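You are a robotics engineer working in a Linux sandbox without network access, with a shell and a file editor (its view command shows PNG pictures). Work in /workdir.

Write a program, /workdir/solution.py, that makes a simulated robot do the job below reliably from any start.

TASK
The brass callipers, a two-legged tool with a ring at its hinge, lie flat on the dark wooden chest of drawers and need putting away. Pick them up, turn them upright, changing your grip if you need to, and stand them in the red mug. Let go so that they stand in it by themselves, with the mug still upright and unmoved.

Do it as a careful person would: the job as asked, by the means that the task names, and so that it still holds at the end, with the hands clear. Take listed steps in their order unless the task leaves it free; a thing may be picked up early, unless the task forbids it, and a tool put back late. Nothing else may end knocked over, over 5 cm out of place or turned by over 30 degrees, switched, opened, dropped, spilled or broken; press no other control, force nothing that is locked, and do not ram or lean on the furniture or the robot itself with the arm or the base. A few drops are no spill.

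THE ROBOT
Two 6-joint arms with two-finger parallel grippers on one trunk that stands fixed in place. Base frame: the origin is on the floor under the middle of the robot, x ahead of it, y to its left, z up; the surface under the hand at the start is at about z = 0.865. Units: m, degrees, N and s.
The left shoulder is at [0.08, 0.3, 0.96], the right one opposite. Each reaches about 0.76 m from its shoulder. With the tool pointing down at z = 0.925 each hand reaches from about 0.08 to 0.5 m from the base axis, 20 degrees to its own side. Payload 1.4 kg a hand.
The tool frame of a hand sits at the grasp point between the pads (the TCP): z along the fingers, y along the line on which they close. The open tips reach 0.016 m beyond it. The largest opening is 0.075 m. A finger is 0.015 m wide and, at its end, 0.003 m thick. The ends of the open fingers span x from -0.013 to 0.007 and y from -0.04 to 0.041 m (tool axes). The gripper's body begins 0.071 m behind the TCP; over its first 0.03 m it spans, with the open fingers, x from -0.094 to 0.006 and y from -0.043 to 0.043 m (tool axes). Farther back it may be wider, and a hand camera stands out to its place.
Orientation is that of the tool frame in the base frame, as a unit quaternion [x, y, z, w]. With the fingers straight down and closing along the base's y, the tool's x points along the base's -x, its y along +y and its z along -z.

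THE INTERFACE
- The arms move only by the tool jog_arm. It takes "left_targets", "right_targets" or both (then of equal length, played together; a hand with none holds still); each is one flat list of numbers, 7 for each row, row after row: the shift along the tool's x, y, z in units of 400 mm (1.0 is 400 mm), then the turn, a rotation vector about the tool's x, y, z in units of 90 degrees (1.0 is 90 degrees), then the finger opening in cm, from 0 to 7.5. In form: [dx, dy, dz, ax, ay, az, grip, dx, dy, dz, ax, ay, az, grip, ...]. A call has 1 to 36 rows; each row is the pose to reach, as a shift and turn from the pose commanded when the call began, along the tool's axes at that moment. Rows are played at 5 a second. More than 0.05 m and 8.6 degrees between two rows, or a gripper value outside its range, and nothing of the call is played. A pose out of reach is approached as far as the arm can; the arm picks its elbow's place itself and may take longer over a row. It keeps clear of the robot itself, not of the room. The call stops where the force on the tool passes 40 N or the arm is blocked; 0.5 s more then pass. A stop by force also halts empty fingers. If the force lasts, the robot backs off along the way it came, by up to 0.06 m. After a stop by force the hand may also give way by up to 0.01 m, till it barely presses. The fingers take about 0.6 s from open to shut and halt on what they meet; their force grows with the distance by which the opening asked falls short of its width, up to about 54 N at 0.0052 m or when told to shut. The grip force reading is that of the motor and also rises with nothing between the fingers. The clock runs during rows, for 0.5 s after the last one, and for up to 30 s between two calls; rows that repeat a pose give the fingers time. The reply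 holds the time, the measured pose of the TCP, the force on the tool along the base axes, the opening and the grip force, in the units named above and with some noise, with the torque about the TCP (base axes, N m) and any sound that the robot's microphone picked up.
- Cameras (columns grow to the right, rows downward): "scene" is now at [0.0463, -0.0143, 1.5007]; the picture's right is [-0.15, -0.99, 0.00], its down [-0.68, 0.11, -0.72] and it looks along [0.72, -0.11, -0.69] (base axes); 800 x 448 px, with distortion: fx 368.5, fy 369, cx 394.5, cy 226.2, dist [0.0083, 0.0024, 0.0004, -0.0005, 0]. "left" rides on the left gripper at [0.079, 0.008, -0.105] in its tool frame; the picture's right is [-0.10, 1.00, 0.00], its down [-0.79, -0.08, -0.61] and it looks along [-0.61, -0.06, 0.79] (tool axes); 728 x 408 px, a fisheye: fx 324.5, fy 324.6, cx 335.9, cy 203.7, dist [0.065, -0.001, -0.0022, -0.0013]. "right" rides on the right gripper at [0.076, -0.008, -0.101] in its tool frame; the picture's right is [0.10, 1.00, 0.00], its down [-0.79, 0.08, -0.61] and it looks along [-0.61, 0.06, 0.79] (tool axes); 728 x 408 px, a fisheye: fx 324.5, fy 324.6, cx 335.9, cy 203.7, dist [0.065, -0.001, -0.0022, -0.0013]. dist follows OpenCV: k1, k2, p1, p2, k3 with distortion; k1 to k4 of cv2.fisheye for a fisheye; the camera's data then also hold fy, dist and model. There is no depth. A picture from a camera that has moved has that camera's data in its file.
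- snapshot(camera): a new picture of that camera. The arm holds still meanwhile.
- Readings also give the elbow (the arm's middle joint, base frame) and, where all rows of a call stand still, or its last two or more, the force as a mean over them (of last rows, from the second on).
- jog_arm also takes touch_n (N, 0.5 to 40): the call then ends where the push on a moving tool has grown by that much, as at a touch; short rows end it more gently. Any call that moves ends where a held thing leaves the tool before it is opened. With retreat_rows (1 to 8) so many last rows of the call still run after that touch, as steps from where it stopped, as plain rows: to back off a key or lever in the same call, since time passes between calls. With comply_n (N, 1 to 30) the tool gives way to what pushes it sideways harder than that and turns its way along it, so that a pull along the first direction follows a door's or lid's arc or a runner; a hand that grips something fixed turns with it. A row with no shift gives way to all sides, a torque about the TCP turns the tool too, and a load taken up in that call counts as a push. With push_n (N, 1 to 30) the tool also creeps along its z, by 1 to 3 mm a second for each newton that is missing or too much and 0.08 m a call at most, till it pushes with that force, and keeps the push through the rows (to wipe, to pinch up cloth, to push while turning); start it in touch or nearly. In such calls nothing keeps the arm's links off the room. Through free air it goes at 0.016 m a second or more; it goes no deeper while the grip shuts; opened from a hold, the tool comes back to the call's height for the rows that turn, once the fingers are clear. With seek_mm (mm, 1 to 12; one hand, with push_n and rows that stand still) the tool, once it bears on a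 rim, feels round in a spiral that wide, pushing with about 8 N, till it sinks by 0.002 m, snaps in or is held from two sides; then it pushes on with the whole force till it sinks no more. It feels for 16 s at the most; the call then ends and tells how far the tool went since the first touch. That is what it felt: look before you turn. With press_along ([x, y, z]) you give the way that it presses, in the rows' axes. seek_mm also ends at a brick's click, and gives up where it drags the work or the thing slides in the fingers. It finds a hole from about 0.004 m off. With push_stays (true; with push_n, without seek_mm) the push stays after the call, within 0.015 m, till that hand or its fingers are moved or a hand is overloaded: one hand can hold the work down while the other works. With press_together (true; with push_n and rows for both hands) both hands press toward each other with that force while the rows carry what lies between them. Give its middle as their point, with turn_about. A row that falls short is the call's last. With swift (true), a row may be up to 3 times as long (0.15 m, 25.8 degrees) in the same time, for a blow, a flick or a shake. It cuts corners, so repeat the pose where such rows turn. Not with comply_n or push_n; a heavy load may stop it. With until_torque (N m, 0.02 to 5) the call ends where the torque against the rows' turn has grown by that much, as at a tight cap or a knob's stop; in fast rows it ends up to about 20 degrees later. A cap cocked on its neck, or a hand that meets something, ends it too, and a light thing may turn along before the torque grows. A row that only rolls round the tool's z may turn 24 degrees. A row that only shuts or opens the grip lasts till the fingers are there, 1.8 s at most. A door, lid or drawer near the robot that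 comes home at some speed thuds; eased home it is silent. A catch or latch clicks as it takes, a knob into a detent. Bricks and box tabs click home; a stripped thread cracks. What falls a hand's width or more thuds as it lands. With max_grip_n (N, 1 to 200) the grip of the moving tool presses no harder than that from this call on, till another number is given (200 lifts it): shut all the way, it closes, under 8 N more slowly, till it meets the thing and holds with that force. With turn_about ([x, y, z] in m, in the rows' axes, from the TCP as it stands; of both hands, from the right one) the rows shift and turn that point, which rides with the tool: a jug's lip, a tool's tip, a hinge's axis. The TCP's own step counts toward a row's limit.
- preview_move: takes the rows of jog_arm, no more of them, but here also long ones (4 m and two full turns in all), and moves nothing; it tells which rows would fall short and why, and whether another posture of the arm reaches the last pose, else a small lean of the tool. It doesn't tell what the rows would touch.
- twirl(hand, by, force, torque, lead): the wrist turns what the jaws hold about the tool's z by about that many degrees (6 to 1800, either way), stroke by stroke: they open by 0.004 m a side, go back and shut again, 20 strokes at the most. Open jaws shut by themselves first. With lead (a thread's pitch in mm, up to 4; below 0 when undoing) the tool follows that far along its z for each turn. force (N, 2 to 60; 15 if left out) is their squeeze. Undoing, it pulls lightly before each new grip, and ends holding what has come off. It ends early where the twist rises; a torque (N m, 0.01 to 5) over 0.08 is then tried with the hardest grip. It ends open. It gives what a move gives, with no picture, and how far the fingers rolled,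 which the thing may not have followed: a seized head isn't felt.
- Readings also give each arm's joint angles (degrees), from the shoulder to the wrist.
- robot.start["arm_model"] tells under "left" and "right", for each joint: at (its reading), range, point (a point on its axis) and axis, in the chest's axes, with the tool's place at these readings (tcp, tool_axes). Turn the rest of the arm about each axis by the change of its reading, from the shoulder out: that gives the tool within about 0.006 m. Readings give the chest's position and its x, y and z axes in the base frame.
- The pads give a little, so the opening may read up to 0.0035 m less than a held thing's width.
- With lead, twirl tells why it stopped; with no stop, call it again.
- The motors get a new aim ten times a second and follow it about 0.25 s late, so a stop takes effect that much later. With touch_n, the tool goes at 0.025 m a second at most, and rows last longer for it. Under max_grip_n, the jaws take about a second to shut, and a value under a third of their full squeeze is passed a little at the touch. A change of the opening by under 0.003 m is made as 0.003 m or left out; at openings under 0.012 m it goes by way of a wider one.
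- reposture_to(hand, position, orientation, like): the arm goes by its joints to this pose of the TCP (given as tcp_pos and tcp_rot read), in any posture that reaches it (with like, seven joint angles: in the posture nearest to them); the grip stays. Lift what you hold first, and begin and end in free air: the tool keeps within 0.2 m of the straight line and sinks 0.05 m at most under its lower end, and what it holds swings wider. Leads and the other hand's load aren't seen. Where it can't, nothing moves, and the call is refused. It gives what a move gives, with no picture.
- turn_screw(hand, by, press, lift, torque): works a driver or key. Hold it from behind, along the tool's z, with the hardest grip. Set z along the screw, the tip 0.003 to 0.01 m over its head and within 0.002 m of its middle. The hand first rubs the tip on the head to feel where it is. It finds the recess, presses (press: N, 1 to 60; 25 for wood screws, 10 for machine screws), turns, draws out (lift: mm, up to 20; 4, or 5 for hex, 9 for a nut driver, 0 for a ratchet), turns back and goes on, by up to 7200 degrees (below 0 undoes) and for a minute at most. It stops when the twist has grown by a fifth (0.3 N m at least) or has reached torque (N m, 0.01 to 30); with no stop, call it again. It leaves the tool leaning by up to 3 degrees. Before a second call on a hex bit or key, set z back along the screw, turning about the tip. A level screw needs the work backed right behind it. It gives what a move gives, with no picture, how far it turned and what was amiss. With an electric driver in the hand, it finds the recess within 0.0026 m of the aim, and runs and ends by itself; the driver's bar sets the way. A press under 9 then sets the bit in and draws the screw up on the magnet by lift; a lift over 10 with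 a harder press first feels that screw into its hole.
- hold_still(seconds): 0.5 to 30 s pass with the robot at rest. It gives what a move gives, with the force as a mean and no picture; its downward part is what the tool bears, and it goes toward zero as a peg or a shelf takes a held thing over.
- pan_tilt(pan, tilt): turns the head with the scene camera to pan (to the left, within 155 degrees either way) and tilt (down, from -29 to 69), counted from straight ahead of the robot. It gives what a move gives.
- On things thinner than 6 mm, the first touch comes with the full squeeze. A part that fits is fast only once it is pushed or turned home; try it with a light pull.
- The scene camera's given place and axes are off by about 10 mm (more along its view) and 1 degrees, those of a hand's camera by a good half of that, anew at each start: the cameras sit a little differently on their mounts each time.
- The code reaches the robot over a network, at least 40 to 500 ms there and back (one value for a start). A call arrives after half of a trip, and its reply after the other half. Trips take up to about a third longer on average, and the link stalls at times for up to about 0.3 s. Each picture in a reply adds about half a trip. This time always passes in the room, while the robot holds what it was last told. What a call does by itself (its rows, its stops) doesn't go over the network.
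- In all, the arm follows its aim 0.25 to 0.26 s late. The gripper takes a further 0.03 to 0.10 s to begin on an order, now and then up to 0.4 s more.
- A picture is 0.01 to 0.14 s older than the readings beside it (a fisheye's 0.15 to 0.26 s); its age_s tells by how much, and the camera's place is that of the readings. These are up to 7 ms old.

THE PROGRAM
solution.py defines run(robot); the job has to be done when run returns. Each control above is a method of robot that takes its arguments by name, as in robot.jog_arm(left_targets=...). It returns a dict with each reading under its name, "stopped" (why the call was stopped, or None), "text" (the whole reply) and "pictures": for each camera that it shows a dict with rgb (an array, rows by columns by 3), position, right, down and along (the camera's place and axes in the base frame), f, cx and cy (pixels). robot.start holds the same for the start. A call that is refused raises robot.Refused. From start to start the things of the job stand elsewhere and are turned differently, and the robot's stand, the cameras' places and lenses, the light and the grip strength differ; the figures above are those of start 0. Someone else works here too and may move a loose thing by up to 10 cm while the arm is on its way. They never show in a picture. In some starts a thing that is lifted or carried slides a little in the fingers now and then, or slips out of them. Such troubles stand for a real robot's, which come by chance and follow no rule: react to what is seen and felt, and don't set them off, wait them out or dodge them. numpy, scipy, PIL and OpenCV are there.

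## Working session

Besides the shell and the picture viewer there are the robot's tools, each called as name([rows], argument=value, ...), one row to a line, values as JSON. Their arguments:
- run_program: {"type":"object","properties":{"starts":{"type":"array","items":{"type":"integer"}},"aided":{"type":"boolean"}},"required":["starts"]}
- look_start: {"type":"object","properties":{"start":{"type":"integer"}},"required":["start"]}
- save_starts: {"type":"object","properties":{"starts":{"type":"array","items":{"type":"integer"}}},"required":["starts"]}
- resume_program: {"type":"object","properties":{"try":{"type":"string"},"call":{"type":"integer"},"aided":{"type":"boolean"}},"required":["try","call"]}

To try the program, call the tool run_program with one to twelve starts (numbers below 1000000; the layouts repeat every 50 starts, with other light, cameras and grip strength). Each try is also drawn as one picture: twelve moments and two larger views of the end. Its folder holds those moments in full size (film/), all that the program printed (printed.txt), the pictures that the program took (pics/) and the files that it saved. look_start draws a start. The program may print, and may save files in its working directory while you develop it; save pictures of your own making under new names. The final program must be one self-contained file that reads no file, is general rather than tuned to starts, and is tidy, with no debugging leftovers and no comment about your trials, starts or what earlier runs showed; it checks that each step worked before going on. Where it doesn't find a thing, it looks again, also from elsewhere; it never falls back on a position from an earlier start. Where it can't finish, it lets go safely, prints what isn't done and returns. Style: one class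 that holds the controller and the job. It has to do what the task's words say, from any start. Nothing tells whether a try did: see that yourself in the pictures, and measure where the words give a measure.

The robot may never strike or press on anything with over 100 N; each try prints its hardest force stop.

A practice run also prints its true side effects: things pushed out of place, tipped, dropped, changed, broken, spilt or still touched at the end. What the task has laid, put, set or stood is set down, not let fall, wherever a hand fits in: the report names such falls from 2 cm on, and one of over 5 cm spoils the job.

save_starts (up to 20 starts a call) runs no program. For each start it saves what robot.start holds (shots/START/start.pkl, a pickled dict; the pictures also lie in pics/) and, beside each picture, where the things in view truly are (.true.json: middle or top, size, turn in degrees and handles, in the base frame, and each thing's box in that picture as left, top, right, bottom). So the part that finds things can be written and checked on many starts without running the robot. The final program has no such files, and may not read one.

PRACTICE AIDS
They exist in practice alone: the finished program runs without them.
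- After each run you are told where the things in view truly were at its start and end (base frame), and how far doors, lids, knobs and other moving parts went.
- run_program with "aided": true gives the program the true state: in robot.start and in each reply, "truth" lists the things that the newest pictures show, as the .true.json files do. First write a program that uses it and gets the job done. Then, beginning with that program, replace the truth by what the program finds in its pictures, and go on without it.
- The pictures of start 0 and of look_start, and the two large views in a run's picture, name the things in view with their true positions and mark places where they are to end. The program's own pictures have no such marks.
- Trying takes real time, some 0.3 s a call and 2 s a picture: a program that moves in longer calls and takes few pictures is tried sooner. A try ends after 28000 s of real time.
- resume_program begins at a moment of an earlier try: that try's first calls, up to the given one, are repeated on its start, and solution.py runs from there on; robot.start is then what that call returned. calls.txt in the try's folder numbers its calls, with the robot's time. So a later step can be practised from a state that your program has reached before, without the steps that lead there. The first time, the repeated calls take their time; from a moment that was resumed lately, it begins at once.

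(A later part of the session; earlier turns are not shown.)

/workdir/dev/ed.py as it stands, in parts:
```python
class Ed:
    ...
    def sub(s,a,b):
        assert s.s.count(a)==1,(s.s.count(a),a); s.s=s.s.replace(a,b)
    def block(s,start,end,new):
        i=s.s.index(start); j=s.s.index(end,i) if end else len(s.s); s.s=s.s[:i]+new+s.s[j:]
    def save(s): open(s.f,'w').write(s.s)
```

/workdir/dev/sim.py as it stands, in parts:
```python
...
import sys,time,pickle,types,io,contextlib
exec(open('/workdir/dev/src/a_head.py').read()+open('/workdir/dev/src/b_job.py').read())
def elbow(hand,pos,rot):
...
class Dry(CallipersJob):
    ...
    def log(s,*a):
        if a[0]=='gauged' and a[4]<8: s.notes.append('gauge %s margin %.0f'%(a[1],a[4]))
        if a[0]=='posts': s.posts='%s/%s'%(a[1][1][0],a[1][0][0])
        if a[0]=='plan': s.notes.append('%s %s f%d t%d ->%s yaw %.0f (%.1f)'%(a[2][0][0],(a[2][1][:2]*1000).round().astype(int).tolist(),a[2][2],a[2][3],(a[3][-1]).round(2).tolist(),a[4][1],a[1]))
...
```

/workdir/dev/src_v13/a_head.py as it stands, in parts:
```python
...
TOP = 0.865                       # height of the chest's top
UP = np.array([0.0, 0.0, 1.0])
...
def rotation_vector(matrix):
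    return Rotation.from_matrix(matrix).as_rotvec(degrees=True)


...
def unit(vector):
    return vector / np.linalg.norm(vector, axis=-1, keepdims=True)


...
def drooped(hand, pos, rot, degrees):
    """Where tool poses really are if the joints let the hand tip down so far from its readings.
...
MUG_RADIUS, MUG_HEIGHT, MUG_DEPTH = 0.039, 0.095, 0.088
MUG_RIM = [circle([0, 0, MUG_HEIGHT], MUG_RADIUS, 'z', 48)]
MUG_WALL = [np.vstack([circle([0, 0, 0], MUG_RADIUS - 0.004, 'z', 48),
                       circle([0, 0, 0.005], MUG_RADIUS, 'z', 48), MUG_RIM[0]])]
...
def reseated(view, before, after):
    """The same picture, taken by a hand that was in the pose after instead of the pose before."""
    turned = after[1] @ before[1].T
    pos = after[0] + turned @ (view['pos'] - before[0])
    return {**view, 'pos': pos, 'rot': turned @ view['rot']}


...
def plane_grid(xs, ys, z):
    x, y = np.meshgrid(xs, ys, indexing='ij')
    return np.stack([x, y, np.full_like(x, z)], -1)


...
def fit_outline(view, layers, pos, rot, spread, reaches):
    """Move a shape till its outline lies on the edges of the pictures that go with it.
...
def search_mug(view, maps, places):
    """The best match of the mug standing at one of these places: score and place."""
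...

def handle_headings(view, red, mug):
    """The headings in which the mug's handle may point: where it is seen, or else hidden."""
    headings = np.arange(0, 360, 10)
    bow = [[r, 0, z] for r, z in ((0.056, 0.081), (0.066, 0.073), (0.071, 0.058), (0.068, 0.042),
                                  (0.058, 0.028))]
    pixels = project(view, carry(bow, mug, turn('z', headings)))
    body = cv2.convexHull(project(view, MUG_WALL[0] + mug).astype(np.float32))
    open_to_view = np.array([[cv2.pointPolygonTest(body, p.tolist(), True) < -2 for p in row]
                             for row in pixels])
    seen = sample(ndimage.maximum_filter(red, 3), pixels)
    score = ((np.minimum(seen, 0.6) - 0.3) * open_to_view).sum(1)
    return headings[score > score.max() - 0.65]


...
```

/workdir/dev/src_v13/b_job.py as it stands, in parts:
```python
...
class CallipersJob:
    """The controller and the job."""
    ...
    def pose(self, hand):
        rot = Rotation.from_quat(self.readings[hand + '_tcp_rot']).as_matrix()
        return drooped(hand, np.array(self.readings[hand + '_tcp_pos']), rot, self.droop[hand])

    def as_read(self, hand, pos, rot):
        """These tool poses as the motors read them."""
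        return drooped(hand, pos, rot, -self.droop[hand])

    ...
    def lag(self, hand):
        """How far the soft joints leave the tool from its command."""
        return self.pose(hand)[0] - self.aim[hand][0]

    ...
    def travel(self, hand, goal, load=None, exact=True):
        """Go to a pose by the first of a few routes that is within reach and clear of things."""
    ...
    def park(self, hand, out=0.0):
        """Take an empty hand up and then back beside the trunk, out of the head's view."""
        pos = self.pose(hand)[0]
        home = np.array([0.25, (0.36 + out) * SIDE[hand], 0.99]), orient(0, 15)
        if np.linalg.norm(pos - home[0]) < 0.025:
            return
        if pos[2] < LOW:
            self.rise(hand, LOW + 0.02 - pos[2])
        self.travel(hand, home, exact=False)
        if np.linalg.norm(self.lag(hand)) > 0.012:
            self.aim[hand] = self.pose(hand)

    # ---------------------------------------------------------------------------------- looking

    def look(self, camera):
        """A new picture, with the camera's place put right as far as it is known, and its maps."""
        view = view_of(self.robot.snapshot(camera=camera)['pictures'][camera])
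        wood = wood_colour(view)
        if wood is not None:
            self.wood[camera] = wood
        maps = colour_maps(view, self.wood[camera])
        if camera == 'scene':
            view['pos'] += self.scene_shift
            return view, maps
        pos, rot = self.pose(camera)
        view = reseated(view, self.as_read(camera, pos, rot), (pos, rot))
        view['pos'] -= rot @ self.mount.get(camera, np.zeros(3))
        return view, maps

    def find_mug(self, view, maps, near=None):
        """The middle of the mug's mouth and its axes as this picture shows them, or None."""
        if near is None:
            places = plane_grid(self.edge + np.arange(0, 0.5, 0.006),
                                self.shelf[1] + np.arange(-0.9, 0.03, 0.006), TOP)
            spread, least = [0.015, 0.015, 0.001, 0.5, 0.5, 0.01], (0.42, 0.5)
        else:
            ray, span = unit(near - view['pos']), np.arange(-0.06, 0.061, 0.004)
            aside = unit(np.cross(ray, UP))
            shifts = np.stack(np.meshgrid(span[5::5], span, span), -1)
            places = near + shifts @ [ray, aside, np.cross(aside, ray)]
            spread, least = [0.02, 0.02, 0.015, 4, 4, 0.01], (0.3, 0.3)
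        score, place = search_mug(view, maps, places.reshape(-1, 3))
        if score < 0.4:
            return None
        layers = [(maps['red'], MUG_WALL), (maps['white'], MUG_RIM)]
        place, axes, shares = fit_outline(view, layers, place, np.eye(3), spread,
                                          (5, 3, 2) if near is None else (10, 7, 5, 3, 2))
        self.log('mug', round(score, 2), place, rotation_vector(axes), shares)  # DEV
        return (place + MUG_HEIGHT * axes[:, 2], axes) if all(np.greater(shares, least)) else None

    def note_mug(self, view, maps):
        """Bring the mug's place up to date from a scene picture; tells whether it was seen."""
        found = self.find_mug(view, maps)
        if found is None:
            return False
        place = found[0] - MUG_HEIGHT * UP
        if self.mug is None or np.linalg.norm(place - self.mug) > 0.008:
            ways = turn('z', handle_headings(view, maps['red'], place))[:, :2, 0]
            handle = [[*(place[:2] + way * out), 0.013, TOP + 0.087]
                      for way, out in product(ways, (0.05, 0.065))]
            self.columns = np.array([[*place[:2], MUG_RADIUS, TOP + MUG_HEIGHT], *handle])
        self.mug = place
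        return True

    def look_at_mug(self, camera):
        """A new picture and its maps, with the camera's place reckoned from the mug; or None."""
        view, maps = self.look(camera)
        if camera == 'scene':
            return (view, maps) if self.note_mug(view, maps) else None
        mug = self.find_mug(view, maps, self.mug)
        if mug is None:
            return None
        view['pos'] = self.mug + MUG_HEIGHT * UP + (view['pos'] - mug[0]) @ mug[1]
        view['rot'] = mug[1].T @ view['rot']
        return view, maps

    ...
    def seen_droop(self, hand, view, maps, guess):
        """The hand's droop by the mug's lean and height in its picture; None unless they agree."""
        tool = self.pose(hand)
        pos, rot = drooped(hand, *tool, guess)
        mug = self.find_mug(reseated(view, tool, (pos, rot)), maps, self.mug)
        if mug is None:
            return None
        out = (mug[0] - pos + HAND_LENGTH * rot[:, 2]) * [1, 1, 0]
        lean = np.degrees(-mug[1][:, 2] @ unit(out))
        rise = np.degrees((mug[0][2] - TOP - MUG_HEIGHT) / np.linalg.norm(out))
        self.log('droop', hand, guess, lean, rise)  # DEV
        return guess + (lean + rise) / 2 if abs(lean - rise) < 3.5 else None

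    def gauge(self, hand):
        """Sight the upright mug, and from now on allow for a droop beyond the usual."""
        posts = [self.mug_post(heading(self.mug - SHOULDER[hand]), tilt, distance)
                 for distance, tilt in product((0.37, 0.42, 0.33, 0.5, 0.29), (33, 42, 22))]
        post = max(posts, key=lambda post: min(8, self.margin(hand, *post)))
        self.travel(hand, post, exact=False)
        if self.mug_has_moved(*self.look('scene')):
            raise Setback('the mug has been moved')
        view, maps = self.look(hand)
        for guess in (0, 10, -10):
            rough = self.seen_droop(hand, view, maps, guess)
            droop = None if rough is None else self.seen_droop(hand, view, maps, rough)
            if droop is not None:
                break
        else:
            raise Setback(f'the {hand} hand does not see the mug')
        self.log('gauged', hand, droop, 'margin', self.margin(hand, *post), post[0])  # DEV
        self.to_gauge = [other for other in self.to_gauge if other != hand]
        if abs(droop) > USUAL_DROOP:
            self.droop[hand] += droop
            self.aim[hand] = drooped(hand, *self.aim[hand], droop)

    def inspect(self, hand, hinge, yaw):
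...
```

```bash
cd /workdir; python3 - <<'E'
import sys; sys.path.insert(0,'dev')
from ed import Ed
e=Ed('a_head.py')
e.sub('''def handle_headings(view, red, mug):''','''def find_mug(view, maps, places):
    """Where the head's camera shows the mug standing, searching from these places; or None."""
    score, place = search_mug(view, maps, places)
    place, axes, shares = fit_outline(
        view, [(maps['red'], MUG_WALL), (maps['white'], MUG_RIM)], place, np.eye(3),
        [0.015, 0.015, 0.001, 0.5, 0.5, 0.01], (5, 3, 2))
    CallipersJob.log('mug', round(score, 2), place, rotation_vector(axes), shares)  # DEV
    found = score > 0.4 and shares[0] > 0.42 and shares[1] > 0.5
    return place + MUG_HEIGHT * (axes[:, 2] - UP) if found else None


def sight_mug(view, maps, near):
    """The middle of the mug's mouth and its axes as a hand's camera shows them, or None.

    A shadow in the mouth or something in front of it gives false edges, so the fit is begun
    from several places.
    """
    ray, span = unit(near - view['pos']), np.arange(-0.06, 0.061, 0.004)
    aside = unit(np.cross(ray, UP))
    frame = np.array([ray, aside, np.cross(aside, ray)])
    score, place = search_mug(view, maps, near + list(product((-0.02, 0, 0.02), span, span)) @ frame)
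    layers = [(maps['red'], MUG_WALL), (maps['white'], MUG_RIM), (1 - maps['red'], MUG_RIM)]
    fits = [fit_outline(view, layers, place + nudge @ frame, np.eye(3),
                        [0.02, 0.02, 0.015, 4, 4, 0.01], (10, 7, 5, 3, 2))
            for nudge in product([0], np.linspace(-0.03, 0.03, 7), (0, -0.012))]
    fits = [fit for fit in fits if min(fit[2]) > 0.3]
    if score < 0.4 or not fits:
        CallipersJob.log('nomug', round(score, 2))  # DEV
        return None
    place, axes, _ = max(fits, key=lambda fit: sum(fit[2]))
    CallipersJob.log('mug', round(score, 2), place, rotation_vector(axes), _)  # DEV
    return place + MUG_HEIGHT * axes[:, 2], axes


def handle_headings(view, red, mug):''')
e.sub('''    score, place = search_mug(view, maps, near + list(product((-0.02, 0, 0.02), span, span)) @ frame)
''','''    shifts = np.array(list(product((-0.02, 0, 0.02), span, span)))
    score, place = search_mug(view, maps, near + shifts @ frame)
''')
e.save()
e=Ed('b_job.py')
e.block('    def find_mug(self, view, maps, near=None):','    def note_mug(','')
e.sub('''        found = self.find_mug(view, maps)
        if found is None:
            return False
        place = found[0] - MUG_HEIGHT * UP
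''','''        places = plane_grid(self.edge + np.arange(0, 0.5, 0.006),
                            self.shelf[1] + np.arange(-0.9, 0.03, 0.006), TOP)
        place = find_mug(view, maps, places.reshape(-1, 3))
        if place is None:
            return False
''')
e.sub("mug = self.find_mug(view, maps, self.mug)","mug = sight_mug(view, maps, self.mug)")
e.sub("mug = self.find_mug(reseated(view, tool, (pos, rot)), maps, self.mug)","mug = sight_mug(reseated(view, tool, (pos, rot)), maps, self.mug)")
e.sub('''        self.travel(hand, home, exact=False)
        if np.linalg.norm(self.lag(hand)) > 0.012:
            self.aim[hand] = self.pose(hand)
''','''        self.travel(hand, home, exact=False)
        if np.linalg.norm(self.pose(hand)[0] - home[0]) < 0.08:
            self.anchor(hand, home)

    def anchor(self, hand, pose):
        """Command a pose close by outright, so that the aim kept here is the robot's own again.

        All other moves are relative, and after a stop the robot's aim is known only roughly.
        """
        pos, rot = self.as_read(hand, *pose)
        self.log('anchor', hand, self.lag(hand))  # DEV
        with suppress(self.robot.Refused):
            self.readings = self.robot.reposture_to(
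                hand=hand, position=pos.tolist(), like=list(self.readings[hand + '_joint angles']),
                orientation=Rotation.from_matrix(rot).as_quat().tolist())
            self.aim[hand] = self.pose(hand) if self.readings['stopped'] else pose
            self.halted.pop(hand, None)
            self.log('anchored', self.lag(hand), self.readings['stopped'], self.readings[hand + '_joint angles'])  # DEV
''')
e.sub('''            self.aim[hand] = drooped(hand, *self.aim[hand], droop)
''','''            self.aim[hand] = drooped(hand, *self.halted.pop(hand, self.aim[hand]), droop)
''')
e.save()
E
dev/build.sh; grep -n 'find_mug\|sight_mug' solution.py; sed -n 30,80p dev/sim.py | cut -c1-220; sed -n '/^repost/,+3p' runs/037_start34/printed.txt | cut -c1-250
```

```text
1562 solution.py
356:def find_mug(view, maps, places):
367:def sight_mug(view, maps, near):
815:        place = find_mug(view, maps, places.reshape(-1, 3))
831:        mug = sight_mug(view, maps, self.mug)
911:        mug = sight_mug(reseated(view, tool, (pos, rot)), maps, self.mug)
        r=s.read(text); p=r[h+'_tcp_pos']; w=s.w; p,R=drooped(h,p,R,DROOP[h])
        if row[6]==0 and not s.held:
            s.held=(h,(w['hinge']-p)@R,R.T@w['axes']); s.gap[h]=0.021 if np.linalg.norm((p+R@PINCH-w['hinge'])[:2])<0.012 else 0.008
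        if s.held and s.held[0]==h:
            w['hinge'],w['axes']=p+R@s.held[1],R@s.held[2]
            if row[6]>0: s.held=None
        if row[6]>0: s.gap[h]=row[6]/100
        return s.read(text)
    def pan_tilt(s,**k): return s.read('')
class Dry(CallipersJob):
    notes=[]
    def log(s,*a):
        if a[0]=='gauged' and a[4]<8: s.notes.append('gauge %s margin %.0f'%(a[1],a[4]))
        if a[0]=='posts': s.posts='%s/%s'%(a[1][1][0],a[1][0][0])
        if a[0]=='plan': s.notes.append('%s %s f%d t%d ->%s yaw %.0f (%.1f)'%(a[2][0][0],(a[2][1][:2]*1000).round().astype(int).tolist(),a[2][2],a[2][3],(a[3][-1]).round(2).tolist(),a[4][1],a[1]))
    def keep(s,*a): pass
    def seen_droop(s,hand,*a): return DROOP[hand]
    def seen(s,p): w=s.robot.w; return p+np.r_[w['e0']+w['eA']@(0.3*p[:2]+0.7*w['hinge'][:2]-[0.52,0]),0]+s.scene_shift
    def look(s,c): return None,{'white':None}
    def note_mug(s,*a):
        w=s.robot.w; s.mug=s.seen(w['mug']); ways=turn('z',w['handle']+np.array([-10,0,10]))[:,:2,0]
        s.columns=np.array([[*s.mug[:2],MUG_RADIUS,TOP+MUG_HEIGHT]]+[[*(s.mug[:2]+way*o),0.013,TOP+0.087] for way in ways for o in (0.05,0.065)]); return True
    def look_at_mug(s,c): s.note_mug(); return s.look(c)
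    def stands_in_mug(s,*a): return s.robot.w['axes'][2,0]>0.8
    def find_lying(s,*a,**k):
        w=s.robot.w; return None if s.stands_in_mug() else (s.seen(np.r_[w['hinge'][:2],LYING_HEIGHT]),heading(w['axes'][:,0]))
    def map_top(s,*a):
        w=s.robot.w; g=plane_grid(MAP_XS,MAP_YS,TOP); s.map_origin=g[0,0]+s.seen(w['hinge'])-w['hinge']; u,v=g[...,0]-w['cx'],g[...,1]-w['cy']
        t=((abs(u+0.08)<0.014)&(v<-0.105)&(v>-0.22))|(np.hypot(u+0.08,v+0.25)<0.05)|(np.hypot(u+0.09,v+0.4)<0.05)|(np.hypot(g[...,0]-w['mug'][0],g[...,1]-w['mug'][1])<0.04)|((u>0.055)&(v>-0.01))|(u>0.26)|(v>0.31)
        own=carry(CALLIPERS_BALLS[:,:3],w['hinge'],w['axes']); t&=(np.linalg.norm(g[...,None,:]-own,axis=-1)-CALLIPERS_BALLS[:,3]).min(-1)>0.018
        s.clutter=ndimage.distance_transform_edt(~t)*0.003; s.pale=0*s.clutter
    def inspect(s,*a): w=s.robot.w; return w['hinge'].copy(),w['axes']
    follow=inspect
    def check_load(s,hand,load): return load
    def sight_tips(s,camera,tips,axes): w=s.robot.w; return w['hinge']+w['axes']@TIPS+s.mug-w['mug'],np.eye(3)/0.001
    def hover(s,hand,load):
        r=CallipersJob.hover(s,hand,load)
        s.notes.append('%s lean %.0f grip %.0f posts %s'%(hand,np.degrees(np.arcsin((s.pose(hand)[1]@load[1])[2,2])),np.degrees(np.arcsin(load[1][2,0])),s.posts if r else 'NOWATCH')); return r
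    def turn_upright(s,hand,load):
        r=s.robot; w=r.w
        if w.get('slips'):
            w['slips']-=1; g=w['g']; h0=w['hinge'].copy(); y0=heading(w['axes'][:,0])
            for _ in range(200):
                yaw=y0+g.normal(0,18); hinge=np.r_[h0[:2],LYING_HEIGHT]+turn('z',y0+g.normal(0,18))[:,0]*g.uniform(0.03,0.14)
                pts=carry(CALLIPERS_BALLS[:,:3],hinge,turn('z',yaw)); hd=w['mug']+turn('z',w['handle'])[:,0]*0.065
                if (np.linalg.norm((pts-w['mug'])[:,:2],axis=1)-CALLIPERS_BALLS[:,3]).min()>0.04 and np.linalg.norm((pts-hd)[:,:2],axis=1).min()>0.015: break
            w['hinge'],w['axes']=hinge,turn('z',yaw); r.held=None; r.gap[hand]=0; s.readings=r.read('')
            s.notes.append('SLIP(%.2f,%.2f,%.0f)'%(*hinge[:2],yaw)); raise Setback('slip')
        CallipersJob.turn_upright(s,hand,load)
def world(seed,mode):
    g=np.random.default_rng(seed); cx,cy=g.choice([0.523,0.573,0.623]),g.choice([-0.02,-0.07,-0.12])
repost 252.4 [0.3496, -0.2996, 1.0448] [-0.001, 0.968, 0.001, 0.25] [0.0, -11.8, 0.0, 102.4, 60.4, 89.9, -0.1] [0.9, 2.0, -0.7] 0.0462 [0.026, -0.3, 1.2181]
    ['stops so far: 2']
still 253.2 [0.3543, -0.2998, 1.0452] [-0.001, 0.965, 0.0, 0.261] [0.0, -11.9, 0.0, 102.7, 59.0, 89.9, -0.1] [2.1, 1.4, 3.7] 0.0462 [0.026, -0.3, 1.2181]
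    ["right joints allow a turn about the tool's z of: [120.0, -120.0]", 'stops so far: 2']
```

```bash
cd /workdir; ls; ls dev; wc -l dev/src/*.py dev/final_v13.py solution.py; diff <(cat dev/src_v13/a_head.py dev/src_v13/b_job.py) <(cat dev/src/a_head.py dev/src/b_job.py)
```

```text
__pycache__
dev
log.txt
pics
runs
shots
solution.py
start0
acc.py
armerr.py
b_job_v1.py
bend.py
boxerr.py
brief.sh
build.sh
cam.py
cast.py
delta.py
e.py
e1.py
e2.py
e3.py
e4.py
e5.py
e6.py
ed.py
ends.py
final_v11.py
final_v12.py
final_v13.py
fits.py
handm.py
handm2.py
held_cmp.py
held_data.py
held_list.py
held_new.py
held_old.py
held_show.py
hov.py
insp_data.py
insp_fit.py
kin.py
legs.py
legs_all.py
lib.py
lvl.py
lying.py
m0.png
m1.png
m2.png
m34.png
mont.py
mount42.py
mugfit.png
mugfit.py
mugrep.py
mugs.py
mugset.pkl
mugset.py
mugvar.pkl
mugvar.py
own.py
own2.py
p1.py
r34.py
r34b.py
r34c.py
replay42.py
s42.png
s44.png
show.sh
sim.py
sim2.sh
slips.py
slips2.py
src
src_v10
src_v11
src_v12
src_v13
src_v3
src_v4
src_v5
src_v6
src_v7
src_v8
src_v9
summ.py
survey.py
t1.py
t2.py
t3.py
t4.py
t5.py
t6.py
v1.py
v10.py
v11.py
v12.py
v13.py
v14.py
v15.py
v16.py
v17.py
v2.py
v3.py
v4.py
v5.py
v6.py
v7.py
v8.py
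v9.py
watch_err.py
z.png
z1.png
z2.png
   532 dev/src/a_head.py
   988 dev/src/b_job.py
    42 dev/src/c_dev.py
  1465 dev/final_v13.py
  1562 solution.py
  4589 total
355a356,390
> def find_mug(view, maps, places):
>     """Where the head's camera shows the mug standing, searching from these places; or None."""
>     score, place = search_mug(view, maps, places)
>     place, axes, shares = fit_outline(
>         view, [(maps['red'], MUG_WALL), (maps['white'], MUG_RIM)], place, np.eye(3),
>         [0.015, 0.015, 0.001, 0.5, 0.5, 0.01], (5, 3, 2))
>     CallipersJob.log('mug', round(score, 2), place, rotation_vector(axes), shares)  # DEV
>     found = score > 0.4 and shares[0] > 0.42 and shares[1] > 0.5
>     return place + MUG_HEIGHT * (axes[:, 2] - UP) if found else None
> 
> 
> def sight_mug(view, maps, near):
>     """The middle of the mug's mouth and its axes as a hand's camera shows them, or None.
> 
>     A shadow in the mouth or something in front of it gives false edges, so the fit is begun
>     from several places.
>     """
>     ray, span = unit(near - view['pos']), np.arange(-0.06, 0.061, 0.004)
>     aside = unit(np.cross(ray, UP))
>     frame = np.array([ray, aside, np.cross(aside, ray)])
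>     shifts = np.array(list(product((-0.02, 0, 0.02), span, span)))
>     score, place = search_mug(view, maps, near + shifts @ frame)
>     layers = [(maps['red'], MUG_WALL), (maps['white'], MUG_RIM), (1 - maps['red'], MUG_RIM)]
>     fits = [fit_outline(view, layers, place + nudge @ frame, np.eye(3),
>                         [0.02, 0.02, 0.015, 4, 4, 0.01], (10, 7, 5, 3, 2))
>             for nudge in product([0], np.linspace(-0.03, 0.03, 7), (0, -0.012))]
>     fits = [fit for fit in fits if min(fit[2]) > 0.3]
>     if score < 0.4 or not fits:
>         CallipersJob.log('nomug', round(score, 2))  # DEV
>         return None
>     place, axes, _ = max(fits, key=lambda fit: sum(fit[2]))
>     CallipersJob.log('mug', round(score, 2), place, rotation_vector(axes), _)  # DEV
>     return place + MUG_HEIGHT * axes[:, 2], axes
> 
> 
741,742c776,792
<         if np.linalg.norm(self.lag(hand)) > 0.012:
<             self.aim[hand] = self.pose(hand)
---
>         if np.linalg.norm(self.pose(hand)[0] - home[0]) < 0.08:
>             self.anchor(hand, home)
> 
>     def anchor(self, hand, pose):
>         """Command a pose close by outright, so that the aim kept here is the robot's own again.
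> 
>         All other moves are relative, and after a stop the robot's aim is known only roughly.
>         """
>         pos, rot = self.as_read(hand, *pose)
>         self.log('anchor', hand, self.lag(hand))  # DEV
>         with suppress(self.robot.Refused):
>             self.readings = self.robot.reposture_to(
>                 hand=hand, position=pos.tolist(), like=list(self.readings[hand + '_joint angles']),
>                 orientation=Rotation.from_matrix(rot).as_quat().tolist())
>             self.aim[hand] = self.pose(hand) if self.readings['stopped'] else pose
>             self.halted.pop(hand, None)
>             self.log('anchored', self.lag(hand), self.readings['stopped'], self.readings[hand + '_joint angles'])  # DEV
761,781d810
<     def find_mug(self, view, maps, near=None):
<         """The middle of the mug's mouth and its axes as this picture shows them, or None."""
<         if near is None:
<             places = plane_grid(self.edge + np.arange(0, 0.5, 0.006),
<                                 self.shelf[1] + np.arange(-0.9, 0.03, 0.006), TOP)
<             spread, least = [0.015, 0.015, 0.001, 0.5, 0.5, 0.01], (0.42, 0.5)
<         else:
<             ray, span = unit(near - view['pos']), np.arange(-0.06, 0.061, 0.004)
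<             aside = unit(np.cross(ray, UP))
<             shifts = np.stack(np.meshgrid(span[5::5], span, span), -1)
<             places = near + shifts @ [ray, aside, np.cross(aside, ray)]
<             spread, least = [0.02, 0.02, 0.015, 4, 4, 0.01], (0.3, 0.3)
<         score, place = search_mug(view, maps, places.reshape(-1, 3))
<         if score < 0.4:
<             return None
<         layers = [(maps['red'], MUG_WALL), (maps['white'], MUG_RIM)]
<         place, axes, shares = fit_outline(view, layers, place, np.eye(3), spread,
<                                           (5, 3, 2) if near is None else (10, 7, 5, 3, 2))
<         self.log('mug', round(score, 2), place, rotation_vector(axes), shares)  # DEV
<         return (place + MUG_HEIGHT * axes[:, 2], axes) if all(np.greater(shares, least)) else None
< 
784,785c813,816
<         found = self.find_mug(view, maps)
<         if found is None:
---
>         places = plane_grid(self.edge + np.arange(0, 0.5, 0.006),
>                             self.shelf[1] + np.arange(-0.9, 0.03, 0.006), TOP)
>         place = find_mug(view, maps, places.reshape(-1, 3))
>         if place is None:
787d817
<         place = found[0] - MUG_HEIGHT * UP
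801c831
<         mug = self.find_mug(view, maps, self.mug)
---
>         mug = sight_mug(view, maps, self.mug)
881c911
<         mug = self.find_mug(reseated(view, tool, (pos, rot)), maps, self.mug)
---
>         mug = sight_mug(reseated(view, tool, (pos, rot)), maps, self.mug)
910c940
<             self.aim[hand] = drooped(hand, *self.aim[hand], droop)
---
>             self.aim[hand] = drooped(hand, *self.halted.pop(hand, self.aim[hand]), droop)
```

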